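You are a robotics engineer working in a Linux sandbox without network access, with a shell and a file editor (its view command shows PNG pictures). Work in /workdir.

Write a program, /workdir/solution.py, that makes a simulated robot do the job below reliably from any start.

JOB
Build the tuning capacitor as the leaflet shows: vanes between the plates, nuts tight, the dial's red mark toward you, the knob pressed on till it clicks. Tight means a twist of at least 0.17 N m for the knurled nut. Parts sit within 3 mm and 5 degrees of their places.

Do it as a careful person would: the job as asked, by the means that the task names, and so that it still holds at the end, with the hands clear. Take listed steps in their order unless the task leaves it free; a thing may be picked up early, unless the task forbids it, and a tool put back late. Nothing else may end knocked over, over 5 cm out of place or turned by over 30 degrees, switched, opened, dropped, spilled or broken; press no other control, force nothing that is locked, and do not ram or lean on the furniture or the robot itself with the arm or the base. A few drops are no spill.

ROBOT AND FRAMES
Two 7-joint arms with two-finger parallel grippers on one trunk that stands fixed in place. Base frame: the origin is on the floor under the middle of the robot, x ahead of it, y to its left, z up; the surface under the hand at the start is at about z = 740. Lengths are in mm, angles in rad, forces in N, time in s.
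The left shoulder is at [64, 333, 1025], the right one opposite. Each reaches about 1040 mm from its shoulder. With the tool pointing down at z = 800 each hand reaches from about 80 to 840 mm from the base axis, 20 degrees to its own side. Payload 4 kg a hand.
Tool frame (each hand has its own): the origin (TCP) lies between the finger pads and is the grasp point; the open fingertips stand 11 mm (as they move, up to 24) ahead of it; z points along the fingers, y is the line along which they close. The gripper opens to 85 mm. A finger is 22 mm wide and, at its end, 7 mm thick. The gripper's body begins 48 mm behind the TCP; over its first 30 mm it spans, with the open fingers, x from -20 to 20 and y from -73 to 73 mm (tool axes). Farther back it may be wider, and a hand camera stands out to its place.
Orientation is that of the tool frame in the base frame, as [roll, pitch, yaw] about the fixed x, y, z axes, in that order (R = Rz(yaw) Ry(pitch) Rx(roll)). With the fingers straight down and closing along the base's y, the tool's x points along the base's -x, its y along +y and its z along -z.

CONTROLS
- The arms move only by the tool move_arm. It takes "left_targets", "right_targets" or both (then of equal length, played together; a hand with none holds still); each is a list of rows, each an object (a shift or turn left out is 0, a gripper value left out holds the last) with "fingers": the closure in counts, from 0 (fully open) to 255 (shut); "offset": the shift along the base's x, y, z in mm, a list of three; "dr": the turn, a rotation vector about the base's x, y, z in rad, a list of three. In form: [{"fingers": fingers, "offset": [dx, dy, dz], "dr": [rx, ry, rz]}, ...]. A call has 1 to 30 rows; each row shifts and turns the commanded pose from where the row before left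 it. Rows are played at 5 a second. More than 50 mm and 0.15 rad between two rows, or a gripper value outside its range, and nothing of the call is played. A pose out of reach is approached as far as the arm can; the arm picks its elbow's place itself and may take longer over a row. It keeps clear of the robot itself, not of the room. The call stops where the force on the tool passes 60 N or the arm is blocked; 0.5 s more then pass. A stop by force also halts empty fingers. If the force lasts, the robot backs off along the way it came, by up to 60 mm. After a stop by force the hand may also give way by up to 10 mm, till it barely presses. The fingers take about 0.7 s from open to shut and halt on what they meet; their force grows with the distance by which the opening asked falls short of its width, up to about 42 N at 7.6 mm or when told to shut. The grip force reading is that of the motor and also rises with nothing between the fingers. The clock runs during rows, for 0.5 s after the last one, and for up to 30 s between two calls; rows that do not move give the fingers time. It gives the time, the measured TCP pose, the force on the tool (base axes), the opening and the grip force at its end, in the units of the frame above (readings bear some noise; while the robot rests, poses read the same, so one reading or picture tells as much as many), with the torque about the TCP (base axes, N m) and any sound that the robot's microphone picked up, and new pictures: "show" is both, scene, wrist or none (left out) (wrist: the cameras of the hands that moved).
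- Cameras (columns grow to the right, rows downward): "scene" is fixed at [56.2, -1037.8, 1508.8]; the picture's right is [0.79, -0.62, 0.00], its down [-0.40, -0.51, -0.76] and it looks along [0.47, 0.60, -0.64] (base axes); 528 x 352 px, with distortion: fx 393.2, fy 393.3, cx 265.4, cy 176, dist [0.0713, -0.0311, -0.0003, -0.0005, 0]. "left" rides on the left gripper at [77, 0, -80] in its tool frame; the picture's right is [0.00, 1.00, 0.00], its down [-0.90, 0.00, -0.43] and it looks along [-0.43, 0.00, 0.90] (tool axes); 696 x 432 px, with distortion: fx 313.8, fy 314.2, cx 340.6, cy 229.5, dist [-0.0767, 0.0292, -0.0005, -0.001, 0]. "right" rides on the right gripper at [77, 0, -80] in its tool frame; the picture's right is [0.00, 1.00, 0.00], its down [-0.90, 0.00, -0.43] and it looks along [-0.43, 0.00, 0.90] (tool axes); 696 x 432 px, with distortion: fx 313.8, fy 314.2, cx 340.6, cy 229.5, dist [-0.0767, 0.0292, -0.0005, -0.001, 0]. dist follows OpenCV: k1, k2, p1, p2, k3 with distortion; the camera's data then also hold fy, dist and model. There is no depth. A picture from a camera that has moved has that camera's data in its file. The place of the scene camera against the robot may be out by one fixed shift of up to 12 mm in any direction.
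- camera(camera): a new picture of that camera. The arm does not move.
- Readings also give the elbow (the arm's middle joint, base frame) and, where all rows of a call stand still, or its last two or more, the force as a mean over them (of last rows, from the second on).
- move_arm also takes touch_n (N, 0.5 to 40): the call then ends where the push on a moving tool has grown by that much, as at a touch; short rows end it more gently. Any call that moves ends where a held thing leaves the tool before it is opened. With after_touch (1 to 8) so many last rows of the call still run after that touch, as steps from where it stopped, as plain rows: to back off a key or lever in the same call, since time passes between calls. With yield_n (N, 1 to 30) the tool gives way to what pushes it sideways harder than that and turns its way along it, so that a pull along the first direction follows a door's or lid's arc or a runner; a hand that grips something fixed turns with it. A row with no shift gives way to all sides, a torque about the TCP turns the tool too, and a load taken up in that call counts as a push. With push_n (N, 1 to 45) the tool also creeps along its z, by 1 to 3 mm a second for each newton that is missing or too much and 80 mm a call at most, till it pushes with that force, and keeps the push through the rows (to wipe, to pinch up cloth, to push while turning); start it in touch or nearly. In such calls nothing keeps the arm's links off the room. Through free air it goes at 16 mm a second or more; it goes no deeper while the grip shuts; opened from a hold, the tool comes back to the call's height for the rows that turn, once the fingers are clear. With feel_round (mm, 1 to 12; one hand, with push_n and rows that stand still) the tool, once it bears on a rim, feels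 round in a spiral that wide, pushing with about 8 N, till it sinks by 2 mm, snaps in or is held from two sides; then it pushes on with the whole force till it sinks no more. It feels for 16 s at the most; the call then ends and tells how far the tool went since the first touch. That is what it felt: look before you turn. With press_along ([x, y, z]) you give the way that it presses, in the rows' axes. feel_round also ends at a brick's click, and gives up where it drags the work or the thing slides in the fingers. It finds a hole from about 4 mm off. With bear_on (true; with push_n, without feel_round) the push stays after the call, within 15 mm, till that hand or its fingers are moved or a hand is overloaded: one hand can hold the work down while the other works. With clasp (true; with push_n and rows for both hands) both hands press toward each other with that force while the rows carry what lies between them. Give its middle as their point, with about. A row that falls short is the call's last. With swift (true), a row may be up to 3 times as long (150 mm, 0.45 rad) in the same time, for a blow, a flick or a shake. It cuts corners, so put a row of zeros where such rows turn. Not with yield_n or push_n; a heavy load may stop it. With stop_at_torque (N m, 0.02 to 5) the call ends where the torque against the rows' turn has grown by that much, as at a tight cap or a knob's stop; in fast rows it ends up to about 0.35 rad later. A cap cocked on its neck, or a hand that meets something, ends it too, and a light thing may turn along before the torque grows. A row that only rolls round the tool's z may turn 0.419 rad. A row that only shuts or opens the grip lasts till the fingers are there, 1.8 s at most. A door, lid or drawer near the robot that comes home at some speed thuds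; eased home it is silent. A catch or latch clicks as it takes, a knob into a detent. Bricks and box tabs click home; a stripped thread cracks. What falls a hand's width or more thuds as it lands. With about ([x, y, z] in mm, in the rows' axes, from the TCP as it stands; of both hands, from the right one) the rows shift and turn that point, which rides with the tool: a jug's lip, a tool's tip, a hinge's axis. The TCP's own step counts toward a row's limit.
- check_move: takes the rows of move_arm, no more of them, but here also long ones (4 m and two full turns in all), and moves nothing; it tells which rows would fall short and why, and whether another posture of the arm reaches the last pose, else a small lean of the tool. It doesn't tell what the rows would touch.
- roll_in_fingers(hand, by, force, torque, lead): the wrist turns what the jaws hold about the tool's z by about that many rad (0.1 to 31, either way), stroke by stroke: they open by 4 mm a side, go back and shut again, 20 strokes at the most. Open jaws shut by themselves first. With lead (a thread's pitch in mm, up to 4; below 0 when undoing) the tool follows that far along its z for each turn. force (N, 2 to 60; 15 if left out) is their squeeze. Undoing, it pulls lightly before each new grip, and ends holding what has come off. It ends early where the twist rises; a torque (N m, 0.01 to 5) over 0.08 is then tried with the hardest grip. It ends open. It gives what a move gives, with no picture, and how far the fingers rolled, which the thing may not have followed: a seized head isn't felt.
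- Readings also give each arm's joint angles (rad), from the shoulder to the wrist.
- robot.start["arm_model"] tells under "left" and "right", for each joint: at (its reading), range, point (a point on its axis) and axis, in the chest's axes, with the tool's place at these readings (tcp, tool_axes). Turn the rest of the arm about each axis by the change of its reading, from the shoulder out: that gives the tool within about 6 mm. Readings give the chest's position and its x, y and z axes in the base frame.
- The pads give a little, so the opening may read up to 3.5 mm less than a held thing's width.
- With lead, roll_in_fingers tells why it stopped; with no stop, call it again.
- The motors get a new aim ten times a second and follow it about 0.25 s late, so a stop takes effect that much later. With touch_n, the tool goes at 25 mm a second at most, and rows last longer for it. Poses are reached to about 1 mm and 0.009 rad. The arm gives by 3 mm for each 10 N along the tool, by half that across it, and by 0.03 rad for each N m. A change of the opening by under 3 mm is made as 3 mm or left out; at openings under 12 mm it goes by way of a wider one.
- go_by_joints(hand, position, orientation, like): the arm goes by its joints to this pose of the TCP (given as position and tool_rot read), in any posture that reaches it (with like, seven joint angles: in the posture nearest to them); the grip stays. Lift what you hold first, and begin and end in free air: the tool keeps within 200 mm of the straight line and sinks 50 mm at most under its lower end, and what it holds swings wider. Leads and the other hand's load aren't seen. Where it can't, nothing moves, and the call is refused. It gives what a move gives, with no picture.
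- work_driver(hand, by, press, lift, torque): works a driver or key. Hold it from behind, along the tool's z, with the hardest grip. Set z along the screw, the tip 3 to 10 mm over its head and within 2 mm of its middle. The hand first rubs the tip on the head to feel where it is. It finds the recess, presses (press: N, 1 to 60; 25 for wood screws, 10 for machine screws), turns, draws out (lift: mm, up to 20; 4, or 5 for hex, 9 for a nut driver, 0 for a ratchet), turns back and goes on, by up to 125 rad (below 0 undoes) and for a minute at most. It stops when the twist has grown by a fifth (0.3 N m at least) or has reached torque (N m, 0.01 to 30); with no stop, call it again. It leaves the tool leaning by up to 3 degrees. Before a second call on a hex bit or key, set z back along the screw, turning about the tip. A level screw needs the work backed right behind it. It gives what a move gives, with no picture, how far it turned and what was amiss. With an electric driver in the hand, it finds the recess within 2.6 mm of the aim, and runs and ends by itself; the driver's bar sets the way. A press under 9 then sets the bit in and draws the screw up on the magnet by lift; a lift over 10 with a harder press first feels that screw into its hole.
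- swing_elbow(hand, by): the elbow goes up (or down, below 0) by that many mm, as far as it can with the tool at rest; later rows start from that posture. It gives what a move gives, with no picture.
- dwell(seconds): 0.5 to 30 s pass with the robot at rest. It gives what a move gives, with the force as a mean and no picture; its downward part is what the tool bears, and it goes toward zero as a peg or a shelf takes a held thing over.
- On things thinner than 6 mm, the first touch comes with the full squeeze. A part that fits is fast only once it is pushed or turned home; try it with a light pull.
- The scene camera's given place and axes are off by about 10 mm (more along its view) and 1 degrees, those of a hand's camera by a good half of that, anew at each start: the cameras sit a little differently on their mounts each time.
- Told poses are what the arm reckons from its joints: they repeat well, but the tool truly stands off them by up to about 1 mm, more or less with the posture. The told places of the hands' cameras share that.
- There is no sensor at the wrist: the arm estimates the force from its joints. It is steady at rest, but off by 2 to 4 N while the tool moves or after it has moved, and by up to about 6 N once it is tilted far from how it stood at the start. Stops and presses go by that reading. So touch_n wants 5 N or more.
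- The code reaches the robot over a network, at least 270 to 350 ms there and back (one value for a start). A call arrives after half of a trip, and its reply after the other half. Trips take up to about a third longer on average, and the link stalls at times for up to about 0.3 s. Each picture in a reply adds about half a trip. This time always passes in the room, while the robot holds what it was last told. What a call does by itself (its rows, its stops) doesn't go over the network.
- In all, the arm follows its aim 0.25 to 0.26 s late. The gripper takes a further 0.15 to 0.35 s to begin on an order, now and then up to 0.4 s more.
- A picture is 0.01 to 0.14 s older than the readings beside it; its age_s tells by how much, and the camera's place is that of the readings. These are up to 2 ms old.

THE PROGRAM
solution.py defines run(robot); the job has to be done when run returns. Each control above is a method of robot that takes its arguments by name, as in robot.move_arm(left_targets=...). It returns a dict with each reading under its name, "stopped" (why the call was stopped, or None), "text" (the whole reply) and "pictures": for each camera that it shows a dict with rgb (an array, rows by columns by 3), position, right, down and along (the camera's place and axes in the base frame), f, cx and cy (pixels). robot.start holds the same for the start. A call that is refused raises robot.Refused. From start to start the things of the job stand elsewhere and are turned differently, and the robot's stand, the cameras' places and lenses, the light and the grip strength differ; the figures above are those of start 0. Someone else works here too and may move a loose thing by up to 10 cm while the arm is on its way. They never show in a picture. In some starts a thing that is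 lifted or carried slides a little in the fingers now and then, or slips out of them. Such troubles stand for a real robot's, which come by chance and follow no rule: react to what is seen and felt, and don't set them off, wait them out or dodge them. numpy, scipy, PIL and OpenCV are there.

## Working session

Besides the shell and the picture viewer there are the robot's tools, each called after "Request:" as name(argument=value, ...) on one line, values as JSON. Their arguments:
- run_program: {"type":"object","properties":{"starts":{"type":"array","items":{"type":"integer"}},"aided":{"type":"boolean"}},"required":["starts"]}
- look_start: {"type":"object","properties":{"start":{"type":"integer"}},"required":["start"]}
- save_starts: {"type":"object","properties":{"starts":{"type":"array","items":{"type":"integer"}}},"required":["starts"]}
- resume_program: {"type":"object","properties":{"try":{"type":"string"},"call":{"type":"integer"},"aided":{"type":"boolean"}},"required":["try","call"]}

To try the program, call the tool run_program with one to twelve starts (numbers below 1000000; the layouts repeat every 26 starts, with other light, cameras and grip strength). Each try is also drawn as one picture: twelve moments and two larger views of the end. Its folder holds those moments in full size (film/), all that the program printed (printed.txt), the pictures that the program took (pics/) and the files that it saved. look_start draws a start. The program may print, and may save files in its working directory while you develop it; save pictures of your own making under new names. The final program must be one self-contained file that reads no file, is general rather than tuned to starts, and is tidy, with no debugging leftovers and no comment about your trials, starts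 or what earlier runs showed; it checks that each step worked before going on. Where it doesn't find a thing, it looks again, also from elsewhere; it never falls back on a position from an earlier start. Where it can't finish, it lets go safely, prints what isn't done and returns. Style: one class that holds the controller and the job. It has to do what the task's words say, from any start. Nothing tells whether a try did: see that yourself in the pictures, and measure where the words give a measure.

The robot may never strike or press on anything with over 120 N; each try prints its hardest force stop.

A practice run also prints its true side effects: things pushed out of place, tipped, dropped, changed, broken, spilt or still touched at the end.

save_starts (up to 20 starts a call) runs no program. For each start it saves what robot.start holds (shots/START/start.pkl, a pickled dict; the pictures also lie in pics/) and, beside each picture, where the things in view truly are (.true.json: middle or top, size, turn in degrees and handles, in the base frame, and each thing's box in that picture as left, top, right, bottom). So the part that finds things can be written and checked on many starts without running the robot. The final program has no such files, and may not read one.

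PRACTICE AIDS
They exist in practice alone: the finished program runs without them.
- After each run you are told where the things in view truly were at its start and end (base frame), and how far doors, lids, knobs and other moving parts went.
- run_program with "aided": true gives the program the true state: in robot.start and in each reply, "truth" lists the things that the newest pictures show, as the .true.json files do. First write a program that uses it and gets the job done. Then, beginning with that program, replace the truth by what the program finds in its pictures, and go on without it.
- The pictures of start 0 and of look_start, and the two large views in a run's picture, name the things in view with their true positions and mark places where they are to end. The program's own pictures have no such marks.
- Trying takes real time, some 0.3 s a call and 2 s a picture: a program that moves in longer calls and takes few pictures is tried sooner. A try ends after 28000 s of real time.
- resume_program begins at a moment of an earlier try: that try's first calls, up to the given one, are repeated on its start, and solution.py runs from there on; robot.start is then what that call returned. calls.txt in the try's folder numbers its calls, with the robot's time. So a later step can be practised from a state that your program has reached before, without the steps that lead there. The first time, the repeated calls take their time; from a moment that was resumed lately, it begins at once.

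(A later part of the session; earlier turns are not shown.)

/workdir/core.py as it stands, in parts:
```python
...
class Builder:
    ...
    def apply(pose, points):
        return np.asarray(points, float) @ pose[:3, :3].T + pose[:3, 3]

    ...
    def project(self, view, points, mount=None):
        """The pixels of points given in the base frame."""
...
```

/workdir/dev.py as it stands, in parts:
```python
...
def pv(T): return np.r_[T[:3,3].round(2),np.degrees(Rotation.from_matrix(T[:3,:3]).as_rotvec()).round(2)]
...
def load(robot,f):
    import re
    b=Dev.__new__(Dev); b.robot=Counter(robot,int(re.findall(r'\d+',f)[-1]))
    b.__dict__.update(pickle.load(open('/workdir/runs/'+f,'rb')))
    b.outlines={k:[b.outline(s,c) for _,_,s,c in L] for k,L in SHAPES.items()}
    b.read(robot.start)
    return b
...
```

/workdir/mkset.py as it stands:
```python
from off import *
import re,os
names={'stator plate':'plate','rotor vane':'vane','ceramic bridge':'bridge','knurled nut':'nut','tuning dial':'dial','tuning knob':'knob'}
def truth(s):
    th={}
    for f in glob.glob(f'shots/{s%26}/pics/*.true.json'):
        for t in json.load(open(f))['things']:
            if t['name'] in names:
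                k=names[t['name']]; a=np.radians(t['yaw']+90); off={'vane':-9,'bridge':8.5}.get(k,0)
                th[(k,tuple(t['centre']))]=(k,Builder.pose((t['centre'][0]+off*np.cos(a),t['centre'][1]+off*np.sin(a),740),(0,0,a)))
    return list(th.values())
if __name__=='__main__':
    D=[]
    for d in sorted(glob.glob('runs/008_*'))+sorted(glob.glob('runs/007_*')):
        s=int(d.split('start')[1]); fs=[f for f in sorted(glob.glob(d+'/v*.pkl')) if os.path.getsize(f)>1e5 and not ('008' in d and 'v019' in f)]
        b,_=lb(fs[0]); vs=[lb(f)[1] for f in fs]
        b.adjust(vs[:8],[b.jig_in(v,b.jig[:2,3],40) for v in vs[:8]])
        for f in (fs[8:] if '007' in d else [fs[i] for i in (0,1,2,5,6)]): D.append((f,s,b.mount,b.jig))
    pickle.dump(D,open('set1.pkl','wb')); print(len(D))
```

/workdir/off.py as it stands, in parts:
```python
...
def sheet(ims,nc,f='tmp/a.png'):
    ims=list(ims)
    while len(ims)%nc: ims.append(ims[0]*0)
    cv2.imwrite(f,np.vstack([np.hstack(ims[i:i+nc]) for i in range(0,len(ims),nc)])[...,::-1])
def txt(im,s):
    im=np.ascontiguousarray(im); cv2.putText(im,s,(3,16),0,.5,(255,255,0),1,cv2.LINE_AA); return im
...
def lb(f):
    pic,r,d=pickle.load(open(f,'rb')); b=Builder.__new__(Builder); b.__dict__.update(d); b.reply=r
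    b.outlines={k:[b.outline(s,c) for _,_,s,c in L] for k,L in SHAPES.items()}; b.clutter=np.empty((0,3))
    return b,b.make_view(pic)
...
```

```bash
cd /workdir && cat src/70_fit.py src/80_job.py dev.py build.py tail_a.py lg.py off.py
```

```text
    # ------------------------------------------------------------------ fitting the parts

    def in_hand(self, view, kind, held):
        """The held part's pose in the tool frame as a picture shows it, or None.

        One picture tells little about a small part's distance, so its height in the fingers
        is taken to be unchanged unless it has plainly slid.
        """
        wide, covers = kind in ("plate", "bridge"), self.assembly()[:1]
        turn = 0 if kind in ROUND else 0.02 if wide else 0.06
        spread = (1, 1, 1, 0.06, 0.04, turn) if wide else (1, 1, 0.15, 0.01, 0.01, turn)
        pose, quality = self.fit(view, kind, view.tool @ held, spread, covers)
        best, most = np.linalg.inv(view.tool) @ pose, quality
        self.note("in hand", kind, most, np.linalg.inv(held) @ best)
        if quality > 0.5 and np.linalg.norm((best - held)[:2, 3]) < 1.5:
            return best
        for across, along in ((0, 0), (2.5, 0), (-2.5, 0), (5, 0), (-5, 0), (0, 3), (0, -3)):
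            pose, quality = self.fit(view, kind, view.tool @ self.pose((across, 0, along)) @ held,
                                     (1, 3, 3, 0.1, 0.04, turn), covers, reaches=(7, 5, 3, 2))
            if quality > most:
                best, most = np.linalg.inv(view.tool) @ pose, quality
        self.note("  slid", kind, most, np.linalg.inv(held) @ best)
        return best if most > 0.45 else None

    def jig_behind(self, view, kind, held):
        """The jig's pose as this picture shows it, past the held part and the stack."""
        covers = self.assembly()[1:] + [(kind, view.tool @ held)]
        pose, quality = self.fit(view, "jig", self.jig, (0.3, 0.3, 0, 0, 0, 0.002), covers, reaches=(2.5, 2))
        self.note("jig", quality, np.linalg.inv(self.jig) @ pose)
        return pose if quality > 0.4 else self.jig

    def height(self, held):
        return (self.tool @ held)[2, 3] - self.bench

    def align(self, kind, held, seat):
        """Brings the held part just above its post or shaft.  Gives its pose in the tool frame, or None."""
        def over(jig, gap):
            return jig @ self.pose((*seat[:2], ENTRY[kind] + gap)) @ np.linalg.inv(held)

        if not self.move(over(self.jig, 8), step=20):
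            return None
        view = self.look()
        held = self.in_hand(view, kind, held)
        if held is None:
            return None
        jig = self.jig_behind(view, kind, held)
        self.move(over(jig, 5), step=5)
        self.move(over(jig, 1.5), step=3)
        self.note("aligned", np.linalg.inv(over(jig, 1.5)) @ self.tool)
        return held

    def circle(self, radius):
        """Bears down lightly and goes round in a small spiral, so that a caught hole finds its post."""
        turns = np.arange(1, 25)
        radii = radius * np.minimum(np.minimum(turns / 12 + 0.2, 1), (24 - turns) / 2)
        offsets = np.column_stack([radii * np.cos(0.85 * turns), radii * np.sin(0.85 * turns), -0.7 - turns / 24])
        self.move(*(self.pose(offset) @ self.aim for offset in offsets), free=False)

    def lower(self, held, height, step, touch, radii=(0.9, 1.2, 1.6, 2.2)):
        """Lowers the held part to this height, easing it past what it catches on.  Tells whether it got there."""
        for radius in (*radii, None):
            self.move(self.shifted(self.aim, self.bench + height - (self.aim @ held)[2, 3]),
                      step=step, touch_n=touch, free=False)
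            self.note("lowered", np.linalg.inv(self.jig) @ self.tool @ held)
            if self.height(held) < height + 2 or radius is None:
                break
            self.move(self.shifted(self.aim, (self.tool - self.aim)[2, 3]), free=False)
            self.circle(radius)
        return self.height(held) < height + 2

    def thread(self, kind, held, seat):
        """Sets the held part on its post or shaft.  Gives its pose in the tool frame, or None."""
        self.travel(self.jig @ self.pose((*seat[:2], ENTRY[kind] + 15)) @ np.linalg.inv(held))
        for _ in range(4):
            held = self.align(kind, held, seat)
            if held is None:
                return None
            self.lower(held, THREADED[kind], 1.5, 6)
            seen = self.in_hand(self.look(), kind, held)
            if seen is not None and np.linalg.norm((seen - held)[:3, 3]) > 3:
                held = seen
            if self.height(held) < THREADED[kind] + 2.5:
                self.move(self.pose((*(self.tool - self.aim)[:2, 3], 0)) @ self.aim, free=False)
                return held
            self.move(self.shifted(self.aim, ENTRY[kind] + 6 - self.height(held)), step=5, free=False)
        return None

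    def slide_down(self, kind, held, seat):
        """Lowers a threaded part as near to its seat as the stack lets the fingers and the jig the palm go."""
        gap, lowest_tool = (3, 48) if kind == "plate" else (1, 59)
        down = self.lower(held, max(seat[2] + gap, lowest_tool - held[2, 3]), 4, 12, (0.6, 0.9))
        self.let_go(kind, 145)
        return down

    def roll(self, axis, angle, torque):
        """Turns a nut and brings the open fingers back round it.  Tells whether the twist rose to the torque."""
        self.carried = None
        self.read(self.robot.roll_in_fingers(hand="right", by=angle, force=30, torque=torque, lead=0.8))
        tight = "rose to" in (self.reply["stopped"] or "")
        self.aim = self.tool.copy()
        self.move(self.upright((*axis, self.bench + 109), self.heading(self.tool)), step=3, opening=36, free=False)
        return tight

    def screw_down(self, kind, held, seat):
        """Runs a nut down its thread, tightens it, and gives it what more the grip can."""
        axis = self.tool[:2, 3]
        tight = any(self.roll(axis, 7.8, torque) for torque in [0.22] * 8 + [0.19] * 2)
        if tight:
            self.roll(axis, 1.5, 0.3)
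        self.let_go(kind, 145)
        return tight

    def press_home(self, kind, held, seat):
        """Presses on the knob with the shut fingertips, harder each time, until it clicks."""
        above = self.jig @ self.upright((0, 0, 141), np.pi / 2)
        self.let_go(kind, 145)
        self.fingers(0)
        for force in (26, 34, 44):
            self.move(above, step=5)
            self.move(self.shifted(above, -8), step=1.5, touch_n=6, free=False)
            self.play([{}] * 12, push_n=force)
            self.note("pressed", force, self.tool[2, 3] - self.bench, self.reply["right_contact_force"])
            self.aim, clicked = self.tool.copy(), bool(self.reply.get("heard"))
            if clicked:
                break
        self.move(self.shifted(above, 20), step=10)
        self.fingers(50)
        return clicked

    def seated(self, kind, seat):
        """Whether a picture shows the part at its seat."""
        view, place = self.look(), self.jig @ self.pose(seat)
        pose, quality = self.fit(view, kind, place, (0.5, 0.5, 2, 0.03, 0.03, 0 if kind in ROUND else 0.05),
                                 self.assembly(), reaches=(3, 2, 2))
        self.note("seated", kind, quality, np.linalg.inv(place) @ pose)
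        return quality > 0.45 and np.linalg.norm((pose - place)[:3, 3]) < 3

    # ------------------------------------------------------------------ the job

    def fit_part(self, kind, seat):
        """Does one of the leaflet's steps."""
        finish = {"nut": self.screw_down, "knob": self.press_home}.get(kind, self.slide_down)
        for _ in range(5):
            try:
                held = self.thread(kind, self.pick(kind), seat)
                if held is None:
                    raise RuntimeError(f"the {kind} would not go on")
                done = finish(kind, held, seat)
            except LookupError as trouble:
                self.note("LOST", trouble)
                self.look()
                self.survey()
                continue
            if done and self.seated(kind, seat):
                self.fitted.append(SimpleNamespace(kind=kind, pose=self.jig @ self.pose(seat)))
                return
            raise RuntimeError(f"the {kind} is not home")
        raise RuntimeError(f"the {kind} could not be fitted")

    def build(self):
        self.robot.move_arm(left_targets=[{"offset": [0, 36, 0]}] * 5)
        if not (self.find_jig() and self.calibrate()):
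            raise RuntimeError("the jig was not found")
        self.survey()
        self.make_room()
        for kind, seat in STEPS:
            self.fit_part(kind, seat)
import pickle, time, traceback
np.set_printoptions(suppress=True, linewidth=220, precision=2)
def pv(T): return np.r_[T[:3,3].round(2),np.degrees(Rotation.from_matrix(T[:3,:3]).as_rotvec()).round(2)]
def fm(w):
    if isinstance(w,np.ndarray): return '['+' '.join('%.2f'%x for x in (pv(w) if w.shape==(4,4) else w.ravel()))+']'
    if isinstance(w,(list,tuple)): return '('+' '.join(fm(x) for x in w)+')'
    if isinstance(w,float): return '%.2f'%w
    return str(w)
class Counter:
    def __init__(s,robot,n=0): s.r=robot; s.n=n
    def __getattr__(s,k):
        f=getattr(s.r,k)
        if k in('start','Refused'): return f
        def g(**kw):
            s.n+=1; return f(**kw)
        return g
class Dev(Builder):
    @property
    def calls(self): return self.robot.n
    def note(self,*w):
        open('log.txt','a').write(' '.join(['[%d t%.0f]'%(self.calls,self.reply['t'])]+[fm(x) for x in w])+'\n')
    def read(self,r):
        super().read(r)
        if hasattr(self,'aim'):
            x=[l for l in r['text'].split('\n') if not l.startswith(('left_','right_','chest','t:','right joints','left joints','stopped:'))]
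            x=[l for l in x if l.strip()]
            x=[l for l in x if l!=r['stopped']]; st=(r['stopped'] or '').replace("the force on the tool changed by as much as was asked; the commanded pose now lies on the row's line, as far along as the tool got",'TOUCH').replace(' (right hand)','')
            if st or x: self.note('   >',st,x,'F',r['right_contact_force'],'w',self.opening,'at',self.tool[:3,3]-(0,0,self.bench))
    def state(self): return {k:v for k,v in self.__dict__.items() if k not in('robot','reply','outlines')}
    def make_view(self,pic):
        pickle.dump((pic,{k:v for k,v in self.reply.items() if k!='pictures'},{k:v for k,v in self.state().items() if k!='clutter'}),open('v%03d.pkl'%self.calls,'wb'))
        return super().make_view(pic)
    def save(self): pickle.dump(self.state(),open('state%d.pkl'%self.calls,'wb'))
    def fit_part(self,kind,seat):
        self.save(); self.note('== step',len(self.fitted),kind)
        super().fit_part(kind,seat)
def load(robot,f):
    import re
    b=Dev.__new__(Dev); b.robot=Counter(robot,int(re.findall(r'\d+',f)[-1]))
    b.__dict__.update(pickle.load(open('/workdir/runs/'+f,'rb')))
    b.outlines={k:[b.outline(s,c) for _,_,s,c in L] for k,L in SHAPES.items()}
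    b.read(robot.start)
    return b
def guard(b,f):
    try: f(); print('DONE',b.calls)
    except Exception as e:
        b.note('FAILED',traceback.format_exc()); print('FAILED step',len(b.fitted),'call',b.calls,repr(e)); b.save()
import glob,sys,os
# build.py [dev-tail]  -> solution.py ; always writes core.py for offline use
fs=sorted(glob.glob('src/[0-9]*.py'))
txt=''
for f in fs:
    t=open(f).read()
    if f.endswith('10_geom.py') and not os.path.exists('src/05_init.py'): txt+='class Builder:\n'
    txt+=t
open('core.py','w').write(txt)
if len(sys.argv)>1:
    if sys.argv[1]!='final': txt+='\n\n'+''.join(open(a).read() for a in sys.argv[1:])
    open('solution.py','w').write(txt)
def run(robot):
    b=Dev(Counter(robot))
    guard(b,b.build)
import sys,re
def nums(s): return [float(x) for x in s.split()]
for d in sys.argv[1:]:
    print('=====',d); step=''
    for l in open(f'runs/{d}/log.txt'):
        l=l.rstrip(); br=[nums(x) for x in re.findall(r'\[([-\d\. ]+)\]',l)]
        show=True
        if '== step' in l: step=l.split('step')[1]; continue
        m=re.match(r'\[\d+ t\d+\] (.*)',l); t=m.group(1) if m else l
        if t.startswith('approach'): show='None' in t or (len(br)>1 and sum(abs(a-b) for a,b in zip(br[0][:2],br[1][:2]))>4) or float(t.split()[-3])<3
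        elif t.startswith('take'): show='None' in t
        elif t.startswith('in hand'): q=float(t.split()[3]); show=q<0.65 or max(map(abs,br[0][:3]))>1.4
        elif t.startswith('jig'): show=float(t.split()[1])<0.6 or max(map(abs,br[0][:2]))>1.2
        elif t.startswith('aligned'): show=max(map(abs,br[0][:2]))>0.9
        elif t.startswith('lowered'): show=prev.lstrip().startswith(('>','lowered'))
        elif t.startswith('seated'): show=float(t.split()[2])<0.65 or abs(br[0][2])>2.2
        elif t.startswith('calibrated'): l=l[:110]+' .. '+l[-5:]
        elif 'fingers rolled' in t: l=re.sub(r'the twist at the wrist rose to the torque asked for','TWIST',l).split(' F ')[0]
        elif t.startswith(('File','^','raise','try:','self.','super')) or l.startswith(' '): show=False
        prev=t
        if show: print(step,l[:200])
import pickle,numpy as np,cv2,glob,json
from core import *
import core
inv=np.linalg.inv
def mk(start=0,he=None):
    b=Builder.__new__(Builder); st=pickle.load(open(f'shots/{start}/start.pkl','rb'))
    T=np.eye(4); T[:3,:3]=Rotation.from_euler('xyz',st['right_tool_rot']).as_matrix(); T[:3,3]=st['right_position']
    b.told_mount=inv(T)@b.camera_pose(st['pictures']['right']); b.mount=b.told_mount.copy()
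    if he is not None: b.mount=b.told_mount@b.pose(he[:3],he[3:])
    b.outlines={k:[b.outline(s,c) for _,_,s,c in L] for k,L in SHAPES.items()}
    b.bench=740.; b.st=st
    return b
def lv(b,f):
    pic,r=pickle.load(open(f,'rb')); return b.make_view(pic,r['right_gripper_width'])
def draw(b,v,items,sc=4,size=(150,110),ctr=None):
    px=[];ed=[]
    for kind,pose,*cov in items:
        rows=b.model_edges(v,kind,pose,cov[0] if cov else ())
        if len(rows)==0: continue
        px.append(b.edge_pixels(v,pose,rows)[0]); e=b.find_edges(v,pose,rows,2); ed.append(e.pixels[e.weight>.15])
    px=np.vstack(px) if px else np.array([[340,300.]]); ed=np.vstack(ed) if ed else px
    c=(px.min(0)+px.max(0))/2 if ctr is None else np.array(ctr); o=np.round(c-np.array(size)/2)
    M=np.array([[sc,0,-o[0]*sc+(sc-1)/2],[0,sc,-o[1]*sc+(sc-1)/2]])
    im=cv2.warpAffine(((v.rgb/255)**.8*255).astype(np.uint8),M,(int(size[0]*sc),int(size[1]*sc)),flags=cv2.INTER_CUBIC)
    for P,col in((ed,(255,0,255)),(px,(0,255,0))):
        for p in P@M[:,:2].T+M[:,2]: cv2.circle(im,(int(p[0]*8),int(p[1]*8)),8,col,-1,cv2.LINE_AA,3)
    return im[::-1,::-1]
def sheet(ims,nc,f='tmp/a.png'):
    ims=list(ims)
    while len(ims)%nc: ims.append(ims[0]*0)
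    cv2.imwrite(f,np.vstack([np.hstack(ims[i:i+nc]) for i in range(0,len(ims),nc)])[...,::-1])
def txt(im,s):
    im=np.ascontiguousarray(im); cv2.putText(im,s,(3,16),0,.5,(255,255,0),1,cv2.LINE_AA); return im
def pv(T): return np.r_[T[:3,3].round(2),np.degrees(Rotation.from_matrix(T[:3,:3]).as_rotvec()).round(2)]
np.set_printoptions(suppress=True,linewidth=200)
def lb(f):
    pic,r,d=pickle.load(open(f,'rb')); b=Builder.__new__(Builder); b.__dict__.update(d); b.reply=r
    b.outlines={k:[b.outline(s,c) for _,_,s,c in L] for k,L in SHAPES.items()}; b.clutter=np.empty((0,3))
    return b,b.make_view(pic)
def full(v,g=.8): return np.ascontiguousarray(((v.rgb/255)**g*255).astype(np.uint8)[::-1,::-1])
```

View /workdir/start0/pics/000_right.png

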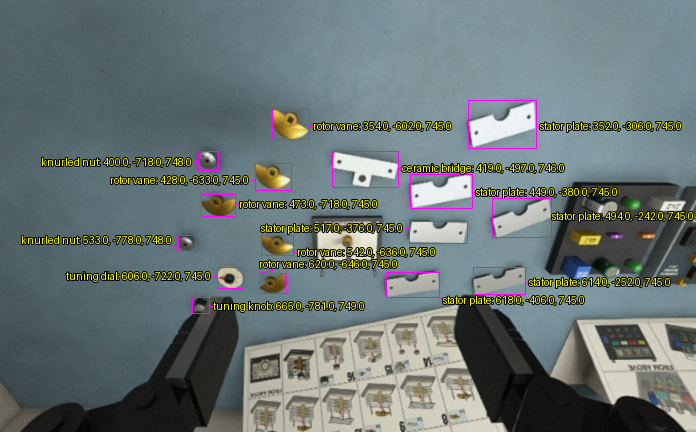

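```bash
cd /workdir && nproc && free -g && ls runs && cat t5.py t11.py tail_d.py && ls runs/019_start0 | head -50 && sed -n 1,60p runs/020_start9/log.txt | cut -c1-220
```

```text
2
               total        used        free      shared  buff/cache   available
Mem:               3           0           3           0           0           3
Swap:              0           0           0
002_start1
004_start0
005_start0
006_start0
007_start0
007_start21
007_start3
008_start0
008_start1
008_start10
008_start11
008_start2
008_start3
008_start4
008_start5
008_start6
008_start7
008_start8
008_start9
009_start0
010_start0
011_start0
012_start0
013_start0
014_start0
015_start0
016_start0
017_start0
018_start2
018_start21
018_start3
018_start7
019_start0
019_start2
019_start5
019_start6
020_start1
020_start10
020_start12
020_start13
020_start16
020_start4
020_start8
020_start9
from mkset import *
import time,sys,collections
from multiprocessing import Pool
cv2.setNumThreads(1)
def one(a):
    f,s,m,j=a; b,v=lb(f); b.mount=m; b.jig=j; b.bench=j[2,3]; t0=time.time()
    c=b.apply(v.tool@m,(0,0,300)); F=b.parts_in(v,c,280); T=truth(s); out=[]; sc=[]
    for p in F:
        d=min([np.linalg.norm(p.pose[:2,3]-q[:2,3]) for k,q in T if k==p.kind]+[999])
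        if d>4.5: out.append(('FALSE',p.kind,pv(p.pose)[:2],round(p.score,2),round(d)))
        else: sc.append((p.kind,p.score))
    for k,q in T:
        if b.in_sight(v,b.top_points(k,q),3).all() and not b.behind(v,b.top_points(k,q),'jig',j,1).any() and not any(p.kind==k and np.linalg.norm(p.pose[:2,3]-q[:2,3])<4.5 for p in F):
            cam=(v.tool@m)[:3,3]; d=q[:3,3]-cam; ang=np.degrees(np.arccos(-d[2]/np.linalg.norm(d)))
            if ang<48:
                g,s1=b.silhouette(v,k,q,4); p,ql=b.fit(v,k,q,(4,4,.3,0,0,.1),b.assembly())
                out.append(('miss',k,round(ang),round(s1,2),round(ql,2),b.looks_right(v,k,p) if k in('nut','knob') else ''))
            
    return f,out,sc,time.time()-t0
if __name__=='__main__':
    S=collections.defaultdict(list);tt=[]
    for f,out,sc,t in Pool(2).map(one,pickle.load(open(sys.argv[1],'rb'))):
        if out: print(f[5:],*out)
        for k,x in sc: S[k].append(x)
        tt.append(t)
    print(np.mean(tt),{k:(len(x),np.percentile(x,[0,10,50]).round(2)) for k,x in S.items()})
from off import *
import re
ims=[]
for d in sorted(glob.glob('runs/019*')):
    T=[t for t in pickle.load(open(d+'/truth.pkl','rb')) if t['tilt']>3]
    fs=sorted(glob.glob(d+'/v*.pkl'))[-10:]
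    V=[lb(f) for f in fs]
    for t in T:
        c=np.array(t['centre']); sc=[]
        for (b,v),f in zip(V,fs):
            if b.in_sight(v,c[None]+np.array([[0,0,0],[15,0,0],[-15,0,0],[0,15,0],[0,-15,0]]),3).all():
                sc.append((np.linalg.norm((v.tool@b.mount)[:3,3]-c),f,b,v))
        sc.sort(key=lambda x:x[0])
        for dist,f,b,v in sc[:3]:
            p=b.project(v,c); k=5 if 'plate' not in t['name'] else 2; h=int(120/k)
            im=cv2.getRectSubPix(((v.rgb/255)**.8*255).astype(np.uint8),(2*h,2*h),tuple(map(float,p)))
            ims.append(txt(cv2.resize(im,(240,240),interpolation=cv2.INTER_CUBIC)[::-1,::-1],'%s %d d%d'%(t['name'].split()[-1],t['tilt'],dist)))
sheet(ims,6)
def run(robot):
    b=Dev(Counter(robot)); rng=np.random.default_rng(int(robot.start['right_position'][1]*-10))
    b.robot.move_arm(left_targets=[{"offset": [0, 36, 0]}] * 5)
    b.find_jig(); b.calibrate(); b.survey()
    todo=[p for k,n in (('nut',2),('knob',1),('dial',1),('bridge',1),('vane',4),('plate',3)) for p in [q for q in b.loose if q.kind==k][:n]]
    for part in todo:
        try:
            part=b.approach(b.plan(part))
            if not part: continue
            held=b.take(b.plan(part))
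            if held is None: continue
            a=rng.uniform(0,7); lean=rng.uniform(.3,.7)
            T=b.upright((*b.tool[:2,3],b.bench+150),b.coordinates(b.tool)[3],(lean*np.cos(a),lean*np.sin(a)))
            b.move(b.shifted(b.aim,90)); b.move(b.reachable(T))
            b.carried=None; b.fingers(85)
            b.move(b.reachable(b.upright(T[:3,3],b.coordinates(T)[3])))
        except LookupError: pass
    b.survey(); b.save()
    r=robot.camera(camera='scene')
    pickle.dump(r['truth'],open('truth.pkl','wb'))
calls.txt
film
film.png
log.txt
pics
printed.txt
solution.py
state169.pkl
truth.pkl
v002.pkl
v004.pkl
v006.pkl
v008.pkl
v010.pkl
v012.pkl
v014.pkl
v016.pkl
v018.pkl
v020.pkl
v022.pkl
v024.pkl
v026.pkl
v028.pkl
v039.pkl
v050.pkl
v061.pkl
v072.pkl
v083.pkl
v094.pkl
v105.pkl
v116.pkl
v127.pkl
v129.pkl
v140.pkl
v151.pkl
v153.pkl
v155.pkl
v157.pkl
v159.pkl
v161.pkl
v163.pkl
v165.pkl
v167.pkl
v169.pkl
[18 t35] calibrated 8 [0.13 -0.12 -0.32 -0.00 -0.08 -2.68 4.84 -0.00 -0.01 -0.00] [575.17 -469.94 739.68 0.00 0.00 0.20] 0.24
[26 t59] survey 4 () 16
[26 t59] == step 0 plate
[28 t68] approach plate [595.66 -333.07 739.53 0.00 0.00 -11.78] [595.77 -334.07 738.94 0.00 0.00 -11.62] 1.96 13.78 0.00 16
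[32 t75] take plate [25.90 0.09 25.16 -127.49 127.03 0.04] 36.10 [-0.04 -0.19 -0.50 0.32 0.06 0.20]
[36 t81] in hand plate 0.90 [0.25 -1.06 -0.53 0.82 -1.59 -0.17]
[36 t81] jig 0.91 [0.28 -0.06 0.00 0.00 0.00 0.03]
[38 t83] aligned [0.28 0.52 0.30 0.16 -0.34 -0.52]
[39 t85] lowered [18.01 0.26 82.61 0.24 -0.16 0.43]
[40 t86] in hand plate 0.93 [0.07 -0.01 0.14 -0.20 -0.22 0.02]
[42 t92] lowered [18.11 0.26 21.41 0.24 -0.16 0.43]
[45 t97] seated plate 0.84 [-0.32 0.90 -1.15 1.22 -0.54 0.02]
[45 t97] == step 1 vane
[47 t100] approach vane [562.05 -574.83 739.71 0.00 0.00 -2.39] [562.82 -575.80 739.51 0.00 0.00 -1.37] 1.92 11.80 0.00 15
[51 t107] take vane [-0.45 -0.16 26.29 127.35 -127.00 -0.03] 17.90 [0.50 0.10 0.11 0.09 -0.11 -0.16]
[55 t113] in hand vane 0.83 [-0.15 -0.16 -0.03 -0.34 0.18 -0.13]
[55 t113] jig 0.91 [0.01 -0.45 0.00 0.00 0.00 -0.02]
[57 t116] aligned [0.51 -0.45 -0.41 -0.01 -0.24 0.08]
[58 t119] lowered [-0.02 -0.60 81.71 0.35 -0.05 -0.10]
[59 t120] in hand vane 0.77 [0.02 -0.03 -0.02 -0.10 0.17 0.08]
[61 t125] lowered [0.04 -0.65 32.51 0.24 -0.16 -0.05]
[64 t130] seated vane 0.83 [-0.32 0.04 -0.23 -0.53 0.35 -0.51]
[64 t130] == step 2 plate
[66 t134] approach plate [416.28 -430.84 739.73 0.00 0.00 -15.98] [415.59 -430.36 739.02 0.00 0.00 -16.05] 1.89 50.00 0.00 14
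[70 t140] take plate [26.31 0.43 25.48 -127.21 127.10 -0.23] 36.10 [-0.11 -0.09 -0.41 -0.02 0.23 -0.05]
[74 t146] in hand plate 0.87 [0.43 0.35 -0.54 0.59 0.91 0.09]
[74 t146] jig 0.91 [0.29 -0.16 0.00 0.00 0.00 0.05]
[76 t149] aligned [-0.60 -0.23 -0.09 -0.16 -0.02 0.09]
[77 t151] lowered [18.20 0.26 83.17 0.02 0.16 -0.05]
[78 t152] in hand plate 0.93 [-0.06 -0.05 0.08 -0.04 0.03 0.07]
[80 t157] lowered [18.10 0.16 27.77 0.02 0.16 -0.05]
[83 t162] seated plate 0.92 [0.48 0.39 -1.23 0.76 1.11 0.40]
[83 t162] == step 3 vane
[85 t166] approach vane [672.61 -558.42 739.52 0.00 0.00 5.82] [673.13 -558.19 739.41 0.00 0.00 6.03] 1.90 27.90 0.00 13
[89 t172] take vane [0.32 -0.24 26.29 -127.01 127.46 0.10] 17.90 [-0.22 0.21 0.31 -0.09 -0.00 0.20]
[93 t178] in hand vane 0.82 [-0.23 -0.47 -0.04 -0.26 0.26 -0.55]
[93 t178] jig 0.92 [-0.01 -0.49 0.00 0.00 0.00 -0.02]
[95 t180] aligned [0.14 -0.14 0.11 0.03 -0.03 -0.08]
[96 t184] lowered [0.25 -0.51 81.79 0.03 -0.03 0.06]
[97 t185] in hand vane 0.79 [0.02 -0.09 -0.03 0.01 0.11 0.84]
[99 t190] lowered [0.05 -0.51 36.99 0.03 -0.03 0.06]
[102 t194] seated vane 0.82 [0.04 -0.02 -0.29 -0.44 0.29 1.05]
[102 t194] == step 4 plate
[104 t198] approach plate [684.33 -328.04 739.23 0.00 0.00 17.59] [684.96 -328.14 738.86 0.00 0.00 17.79] 1.97 25.86 0.00 12
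[108 t205] take plate [26.25 -0.40 24.78 127.29 -127.25 -0.23] 0.00 [-0.14 0.18 -0.07 -0.09 -0.11 -0.02]
[112 t212] approach plate [684.96 -328.14 738.86 0.00 0.00 17.79] None None 25.49 0.00 12
[114 t216] approach plate [602.57 -339.53 739.26 0.00 0.00 12.12] [602.05 -339.23 738.84 0.00 0.00 12.16] 1.97 12.88 0.00 12
[118 t223] take plate [26.32 0.41 25.80 -127.31 126.99 -0.34] 36.10 [-0.22 0.02 -0.50 0.02 0.29 -0.14]
[122 t229] in hand plate 0.93 [0.22 0.37 0.35 0.81 2.60 0.43]
[122 t229] jig 0.92 [0.32 0.03 0.00 0.00 0.00 0.04]
[124 t232] aligned [0.10 0.07 0.41 -0.13 0.12 0.10]
[125 t234] lowered [18.46 -0.21 82.24 -0.11 0.13 -0.07]
[126 t235] in hand plate 0.89 [-0.12 -0.11 0.29 -0.36 -0.11 0.01]
[128 t239] lowered [18.46 -0.01 36.34 -0.11 0.13 -0.07]
[131 t244] seated plate 0.94 [0.62 0.73 -1.32 0.28 1.13 0.27]
[131 t244] == step 5 vane
[133 t248] approach vane [409.22 -540.02 739.62 0.00 0.00 16.87] [409.19 -539.54 739.39 0.00 0.00 16.75] 1.94 50.00 0.00 11
[137 t254] take vane [-0.16 0.74 26.61 127.31 -127.00 -0.36] 17.90 [0.24 -0.57 -0.21 0.38 0.11 -0.02]
[141 t260] in hand vane 0.82 [0.73 -0.53 -0.01 -0.02 0.28 -0.24]
[141 t260] jig 0.86 [0.02 -0.50 0.00 0.00 0.00 -0.04]
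```

```bash
cd /workdir && for d in 018_start7 018_start21 020_start1 020_start10 020_start8; do echo == $d; grep -v '^ \|^Trace' runs/$d/log.txt | tail -n 9 | cut -c1-200; done; grep -h "left the tool" runs/0{18,20}*/log.txt | cut -c1-220
```

```text
== 018_start7
[287 t528] in hand nut 0.86 [0.09 -0.56 -0.02 -2.20 -0.28 -0.00]
[289 t591]    >  (fingers rolled: 14.661 strokes: 6) F (-0.80 1.20 -0.20) w 35.80 at [593.00 -506.60 116.65]
[290 t664]    >  (fingers rolled: 15.708 strokes: 6) F (-2.20 0.70 -1.10) w 36.80 at [593.10 -506.80 117.65]
[291 t722]    > it turns too hard, or the strokes slip, at about 0.05 N m (fingers rolled: 8.762 strokes: 5) F (-1.60 0.30 -0.50) w 35.80 at [592.60 -508.10 121.05]
[292 t725]    > the jaws are shut, and hold nothing (fingers rolled: 0.0 strokes: 0) F (-1.90 1.70 1.10) w 0.00 at [592.60 -508.10 121.05]
[293 t727]    > the jaws are shut, and hold nothing (fingers rolled: 0.0 strokes: 0) F (-1.90 1.80 1.00) w 0.00 at [592.60 -508.00 121.05]
[295 t730] FAILED Traceback (most recent call last):
RuntimeError: the nut is not home

== 018_start21
[281 t533] in hand nut 0.88 [-0.06 -0.55 -0.03 -1.82 0.41 0.00]
[283 t596]    >  (fingers rolled: 14.661 strokes: 6) F (-0.80 -1.00 -1.70) w 36.80 at [592.10 -507.60 115.34]
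[284 t667]    >  (fingers rolled: 15.708 strokes: 6) F (-0.30 -0.50 -0.10) w 35.60 at [592.80 -507.50 116.04]
[285 t732]    >  (fingers rolled: 10.612 strokes: 6) F (-2.50 0.60 0.40) w 36.00 at [592.00 -507.80 117.44]
[286 t770]    > the grip shut on nothing (fingers rolled: 2.618 strokes: 3) F (-0.90 -2.00 0.40) w 0.00 at [590.30 -508.40 120.94]
[287 t773]    > the jaws are shut, and hold nothing (fingers rolled: 0.0 strokes: 0) F (-0.80 -2.00 0.10) w 0.00 at [590.40 -508.30 120.94]
[289 t776] FAILED Traceback (most recent call last):
RuntimeError: the nut is not home

== 020_start1
[356 t879] lowered [17.95 36.37 86.08 -0.04 -0.12 0.25]
[359 t887] lowered [17.92 36.36 86.08 -0.27 -0.06 0.25]
[362 t895] lowered [18.22 36.61 87.18 -0.16 -0.06 0.25]
[365 t902] lowered [18.22 36.71 88.28 -0.16 -0.06 0.25]
[368 t910] lowered [18.32 36.71 89.08 -0.16 -0.06 0.25]
[369 t911] in hand nut 0.86 [-0.02 -0.09 -0.01 -0.10 0.02 0.00]
[370 t913] FAILED Traceback (most recent call last):
RuntimeError: the nut would not go on

== 020_start10
[409 t1012] lowered [18.16 35.67 86.22 -0.20 0.12 0.06]
[412 t1020] lowered [18.34 35.87 87.12 -0.20 0.18 0.06]
[415 t1027] lowered [18.14 36.27 87.52 -0.20 0.18 0.06]
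[418 t1035] lowered [18.34 36.37 88.42 -0.20 0.18 0.06]
[421 t1043] lowered [18.04 36.17 89.02 -0.20 0.18 0.06]
[422 t1044] in hand nut 0.84 [0.02 -0.04 -0.00 -0.09 -0.00 -0.00]
[423 t1045] FAILED Traceback (most recent call last):
RuntimeError: the nut would not go on

== 020_start8
[403 t1180]    > stopped in row 3: TOUCH () F (-1.40 -0.30 -0.50) w 17.60 at [576.30 -519.90 115.03]
[403 t1180] lowered [0.12 0.53 88.27 0.01 0.28 0.05]
[406 t1189]    > stopped in row 3: TOUCH () F (-0.20 -0.10 -0.20) w 17.60 at [575.70 -520.40 114.43]
[406 t1189] lowered [-0.46 0.00 87.66 -0.04 0.22 0.05]
[409 t1197] lowered [-0.47 -0.00 85.57 -0.05 0.45 0.17]
[410 t1198] in hand dial 0.61 [0.31 0.15 0.05 -0.11 0.03 0.16]
[411 t1200] FAILED Traceback (most recent call last):
RuntimeError: the dial would not go on

[186 t342]    > stopped in row 5: the held thing left the tool; the commanded pose is now the measured one () F (0.80 0.30 -1.60) w 0.00 at [531.60 -224.90 153.35]
[260 t481]    > stopped in row 6: the held thing left the tool; the commanded pose is now the measured one (heard: thud) F (0.40 0.00 0.10) w 0.00 at [452.90 -397.40 152.25]
[226 t422]    > stopped in row 8: the held thing left the tool; the commanded pose is now the measured one (heard: thud) F (-1.10 1.60 -0.50) w 0.00 at [562.70 -334.60 151.95]
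[205 t376]    > stopped in row 3: the held thing left the tool; the commanded pose is now the measured one () F (-0.40 -0.10 -0.20) w 0.00 at [512.80 -705.00 144.94]
[241 t447]    > stopped in row 8: the held thing left the tool; the commanded pose is now the measured one (heard: thud) F (-0.30 0.60 0.70) w 0.00 at [591.80 -342.10 152.54]
[112 t217]    > stopped in row 1: the held thing left the tool; the commanded pose is now the measured one () F (-0.30 0.80 1.60) w 6.50 at [593.00 -442.30 123.00]
[274 t532]    > stopped in row 3: the held thing left the tool; the commanded pose is now the measured one () F (-0.40 0.50 -1.80) w 0.00 at [615.10 -687.90 52.40]
```

```bash
cd /workdir && python3 -c "
import pickle,glob
for d in sorted(glob.glob('runs/019*')):
    T=pickle.load(open(d+'/truth.pkl','rb'))
    for t in T:
        if t.get('tilt',0)>3: print(d[5:],{k:v for k,v in t.items() if k not in('box','boxes')})
print(T[0])
"; grep -n "dial" runs/020_start8/log.txt | cut -c1-220 | head -8; cat mkset.py; python3 -c "
from mkset import *
print([pv(q) for k,q in truth(8) if k=='dial'])"; grep -h "in hand" runs/0{18,20}*/log.txt | awk '{k=$5; q=$6; a[k]=a[k]" "q} END{for(k in a) print k, a[k]}' | python3 -c "
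import sys,numpy as np
for l in sys.stdin:
    w=l.split(); x=np.array(w[1:],float); print(w[0],len(x),np.sort(x)[:10],np.median(x))"
```

```text
019_start0 {'name': 'rotor vane', 'centre': [393.0, -553.0, 744.0], 'size': [54.0, 36.0, 9.0], 'yaw': 177.0, 'tilt': 180, 'foot_top_z': [740.0, 749.0]}
019_start0 {'name': 'knurled nut', 'centre': [320.0, -769.0, 748.0], 'size': [24.0, 24.0, 16.0], 'yaw': 42.0, 'tilt': 180, 'foot_top_z': [740.0, 756.0]}
019_start2 {'name': 'knurled nut', 'centre': [367.0, -672.0, 748.0], 'size': [24.0, 24.0, 16.0], 'yaw': 168.0, 'tilt': 180, 'foot_top_z': [740.0, 756.0]}
019_start2 {'name': 'knurled nut', 'centre': [510.0, -578.0, 752.0], 'size': [24.0, 24.0, 16.0], 'yaw': -34.0, 'tilt': 90, 'foot_top_z': [735.0, 768.0]}
019_start2 {'name': 'tuning knob', 'centre': [662.0, -841.0, 749.0], 'size': [28.0, 28.0, 18.0], 'yaw': 133.0, 'tilt': 180, 'foot_top_z': [740.0, 758.0]}
019_start5 {'name': 'knurled nut', 'centre': [429.0, -792.0, 752.0], 'size': [24.0, 24.0, 16.0], 'yaw': 8.0, 'tilt': 90, 'foot_top_z': [737.0, 767.0]}
019_start5 {'name': 'knurled nut', 'centre': [619.0, -823.0, 748.0], 'size': [24.0, 24.0, 16.0], 'yaw': -178.0, 'tilt': 180, 'foot_top_z': [740.0, 756.0]}
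019_start6 {'name': 'stator plate', 'centre': [708.0, -326.0, 744.0], 'size': [90.0, 36.0, 9.0], 'yaw': -98.0, 'tilt': 180, 'foot_top_z': [740.0, 749.0]}
019_start6 {'name': 'knurled nut', 'centre': [404.0, -733.0, 748.0], 'size': [24.0, 24.0, 16.0], 'yaw': 57.0, 'tilt': 180, 'foot_top_z': [740.0, 756.0]}
019_start6 {'name': 'tuning knob', 'centre': [670.0, -744.0, 754.0], 'size': [28.0, 28.0, 18.0], 'yaw': 129.0, 'tilt': 90, 'foot_top_z': [735.0, 773.0]}
{'name': 'stator plate', 'centre': [451.0, -333.0, 745.0], 'size': [90.0, 36.0, 9.0], 'yaw': -58.0, 'tilt': 0, 'foot_top_z': [740.0, 749.0]}
157:[327 t999] == step 14 dial
158:[329 t1006] approach dial [678.27 -692.00 739.80 -0.00 -0.00 -135.78] [678.18 -692.15 739.69 -0.00 -0.00 -134.97] 1.98 33.20 0.00 2
159:[333 t1013] take dial [0.30 0.04 26.71 -127.27 -127.25 -0.04] 18.00 [-0.31 0.09 0.39 -0.03 -0.00 0.01]
160:[337 t1022] in hand dial 0.68 [-0.54 0.54 -0.03 0.10 -0.24 -0.10]
170:[353 t1063] in hand dial 0.68 [0.31 0.18 0.05 -0.15 -0.05 -0.57]
171:[356 t1067] in hand dial 0.72 [0.03 -0.00 -0.01 -0.02 -0.25 -0.30]
183:[372 t1108] in hand dial 0.72 [0.33 0.17 0.05 -0.12 0.04 -0.26]
184:[375 t1112] in hand dial 0.70 [0.05 0.02 -0.01 0.05 -0.11 -0.37]
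from off import *
import re,os
names={'stator plate':'plate','rotor vane':'vane','ceramic bridge':'bridge','knurled nut':'nut','tuning dial':'dial','tuning knob':'knob'}
def truth(s):
    th={}
    for f in glob.glob(f'shots/{s%26}/pics/*.true.json'):
        for t in json.load(open(f))['things']:
            if t['name'] in names:
                k=names[t['name']]; a=np.radians(t['yaw']+90); off={'vane':-9,'bridge':8.5}.get(k,0)
                th[(k,tuple(t['centre']))]=(k,Builder.pose((t['centre'][0]+off*np.cos(a),t['centre'][1]+off*np.sin(a),740),(0,0,a)))
    return list(th.values())
if __name__=='__main__':
    D=[]
    for d in sorted(glob.glob('runs/008_*'))+sorted(glob.glob('runs/007_*')):
        s=int(d.split('start')[1]); fs=[f for f in sorted(glob.glob(d+'/v*.pkl')) if os.path.getsize(f)>1e5 and not ('008' in d and 'v019' in f)]
        b,_=lb(fs[0]); vs=[lb(f)[1] for f in fs]
        b.adjust(vs[:8],[b.jig_in(v,b.jig[:2,3],40) for v in vs[:8]])
        for f in (fs[8:] if '007' in d else [fs[i] for i in (0,1,2,5,6)]): D.append((f,s,b.mount,b.jig))
    pickle.dump(D,open('set1.pkl','wb')); print(len(D))
[array([ 678., -693.,  740.,   -0.,   -0., -135.])]
dial 16 [0.61 0.62 0.64 0.64 0.65 0.67 0.68 0.68 0.7  0.7 ] 0.69
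vane 104 [0.41 0.66 0.68 0.72 0.73 0.73 0.73 0.75 0.75 0.76] 0.83
nut 50 [0.76 0.76 0.82 0.84 0.84 0.84 0.84 0.84 0.84 0.85] 0.88
plate 126 [0.26 0.27 0.69 0.71 0.71 0.73 0.74 0.75 0.78 0.79] 0.86
knob 8 [0.55 0.6  0.62 0.63 0.63 0.64 0.67 0.69] 0.63
bridge 18 [0.87 0.91 0.92 0.93 0.93 0.94 0.94 0.94 0.94 0.95] 0.945
```

```bash
cd /workdir && python3 t11.py
```

```text
(no output)
```

View /workdir/tmp/a.png

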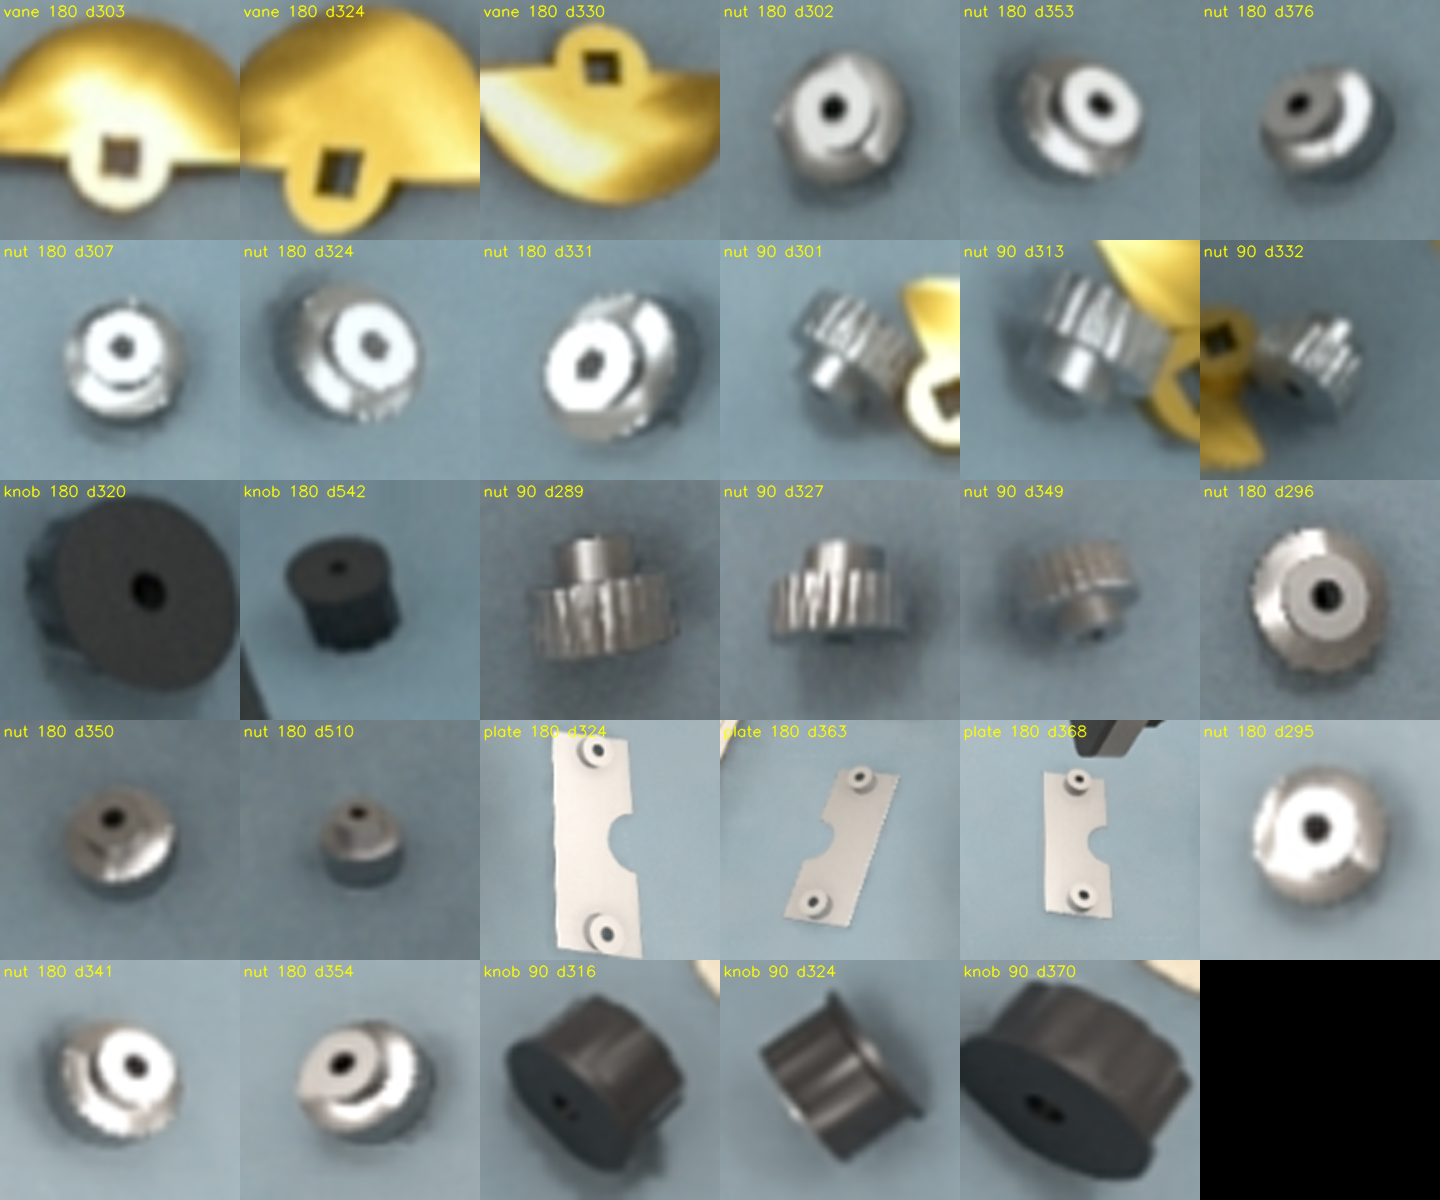

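```bash
cd /workdir && sed -n 157,172p runs/020_start8/log.txt | cut -c1-170; grep -n "in hand dial\|take dial" runs/020_start{9,16,4}/log.txt runs/018_start2/log.txt | cut -c1-150; cat > t12.py <<'E'
from off import *
import sys
ims=[]
for f in sys.argv[1:]:
    b,v=lb('runs/'+f+'.pkl')
    p=b.project(v,b.apply(v.tool,(0,0,22)))
    im=cv2.getRectSubPix(((v.rgb/255)**.55*255).astype(np.uint8),(130,110),tuple(map(float,p)))
    ims.append(txt(cv2.resize(im,None,fx=3.6,fy=3.6,interpolation=cv2.INTER_CUBIC)[::-1,::-1],f))
sheet(ims,3)
E
ls runs/020_start9/v3* runs/020_start16/v3* runs/020_start4/v3* | tr '\n' ' '
```

```text
[327 t999] == step 14 dial
[329 t1006] approach dial [678.27 -692.00 739.80 -0.00 -0.00 -135.78] [678.18 -692.15 739.69 -0.00 -0.00 -134.97] 1.98 33.20 0.00 2
[333 t1013] take dial [0.30 0.04 26.71 -127.27 -127.25 -0.04] 18.00 [-0.31 0.09 0.39 -0.03 -0.00 0.01]
[337 t1022] in hand dial 0.68 [-0.54 0.54 -0.03 0.10 -0.24 -0.10]
[337 t1022] jig 1.00 [-0.14 0.49 0.00 0.00 0.00 0.01]
[339 t1024] aligned [0.06 0.25 -0.09 0.23 0.04 0.30]
[340 t1028]    > stopped in row 15: TOUCH () F (-0.60 -0.20 -1.80) w 17.60 at [575.60 -519.80 115.03]
[340 t1028] lowered [-0.29 0.68 88.29 0.04 0.23 -0.40]
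[343 t1037]    > stopped in row 3: TOUCH () F (-1.40 0.20 -0.80) w 17.60 at [575.20 -520.30 114.53]
[343 t1037] lowered [-0.69 0.18 87.79 0.04 0.23 -0.40]
[346 t1045] lowered [-0.54 0.22 87.69 -0.08 0.12 -0.35]
[349 t1053] lowered [-0.44 0.22 87.79 -0.08 0.12 -0.29]
[352 t1062] lowered [-0.09 -0.25 88.19 -0.02 0.00 -0.17]
[353 t1063] in hand dial 0.68 [0.31 0.18 0.05 -0.15 -0.05 -0.57]
[356 t1067] in hand dial 0.72 [0.03 -0.00 -0.01 -0.02 -0.25 -0.30]
[356 t1067] jig 1.00 [-0.05 0.46 0.00 0.00 0.00 0.01]
runs/020_start9/log.txt:179:[372 t1115] take dial [0.14 -0.26 27.26 127.32 -127.09 0.29] 17.90 [-0.18 0.26 -0.15 0.21 0.06 -0.10]
runs/020_start9/log.txt:180:[376 t1122] in hand dial 0.70 [-0.10 0.14 -0.04 -0.20 0.05 0.29]
runs/020_start9/log.txt:184:[380 t1130] in hand dial 0.62 [0.19 0.09 -0.01 -0.20 0.07 0.27]
runs/020_start16/log.txt:157:[322 t1046] take dial [0.56 -0.20 26.88 127.38 -127.04 -0.10] 18.00 [-0.31 0.10 -0.29 -0.03 -0.11 0.25]
runs/020_start16/log.txt:158:[326 t1054] in hand dial 0.85 [-0.06 0.18 -0.04 -0.59 -0.00 0.66]
runs/020_start16/log.txt:162:[330 t1061] in hand dial 0.79 [0.06 0.06 -0.03 -0.18 0.01 0.16]
runs/020_start4/log.txt:163:[351 t1073] take dial [-0.15 0.21 26.55 -126.97 127.38 -0.03] 18.00 [0.41 -0.30 -0.05 -0.09 0.11 0.19]
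runs/020_start4/log.txt:164:[355 t1080] in hand dial 0.67 [0.02 -0.83 0.00 0.15 -0.07 0.03]
runs/020_start4/log.txt:168:[359 t1088] in hand dial 0.64 [-0.05 0.05 0.02 -0.11 -0.06 -0.28]
runs/018_start2/log.txt:155:[317 t988] take dial [0.16 0.50 27.93 -127.03 127.50 0.17] 17.90 [-0.14 -0.65 -0.43 -0.21 -0.06 0.21]
runs/018_start2/log.txt:156:[321 t995] in hand dial 0.70 [0.66 -0.59 0.02 0.40 -0.79 0.00]
runs/018_start2/log.txt:160:[325 t1002] in hand dial 0.65 [0.21 0.09 0.01 -0.65 0.66 -0.07]
runs/020_start16/v300.pkl runs/020_start16/v316.pkl runs/020_start16/v318.pkl runs/020_start16/v326.pkl runs/020_start16/v330.pkl runs/020_start16/v335.pkl runs/020_start16/v337.pkl runs/020_start16/v348.pkl runs/020_start16/v356.pkl runs/020_start16/v360.pkl runs/020_start16/v370.pkl runs/020_start4/v315.pkl runs/020_start4/v317.pkl runs/020_start4/v325.pkl runs/020_start4/v329.pkl runs/020_start4/v345.pkl runs/020_start4/v347.pkl runs/020_start4/v355.pkl runs/020_start4/v359.pkl runs/020_start4/v364.pkl runs/020_start4/v366.pkl runs/020_start4/v377.pkl runs/020_start4/v385.pkl runs/020_start4/v389.pkl runs/020_start4/v399.pkl runs/020_start9/v309.pkl runs/020_start9/v312.pkl runs/020_start9/v316.pkl runs/020_start9/v336.pkl runs/020_start9/v338.pkl runs/020_start9/v346.pkl runs/020_start9/v350.pkl runs/020_start9/v366.pkl runs/020_start9/v368.pkl runs/020_start9/v376.pkl runs/020_start9/v380.pkl runs/020_start9/v385.pkl runs/020_start9/v387.pkl runs/020_start9/v398.pkl 
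```

```bash
cd /workdir && python3 t12.py 020_start8/v337 020_start8/v353 020_start8/v410 020_start9/v376 020_start16/v326 020_start4/v355
```

```text
(no output)
```

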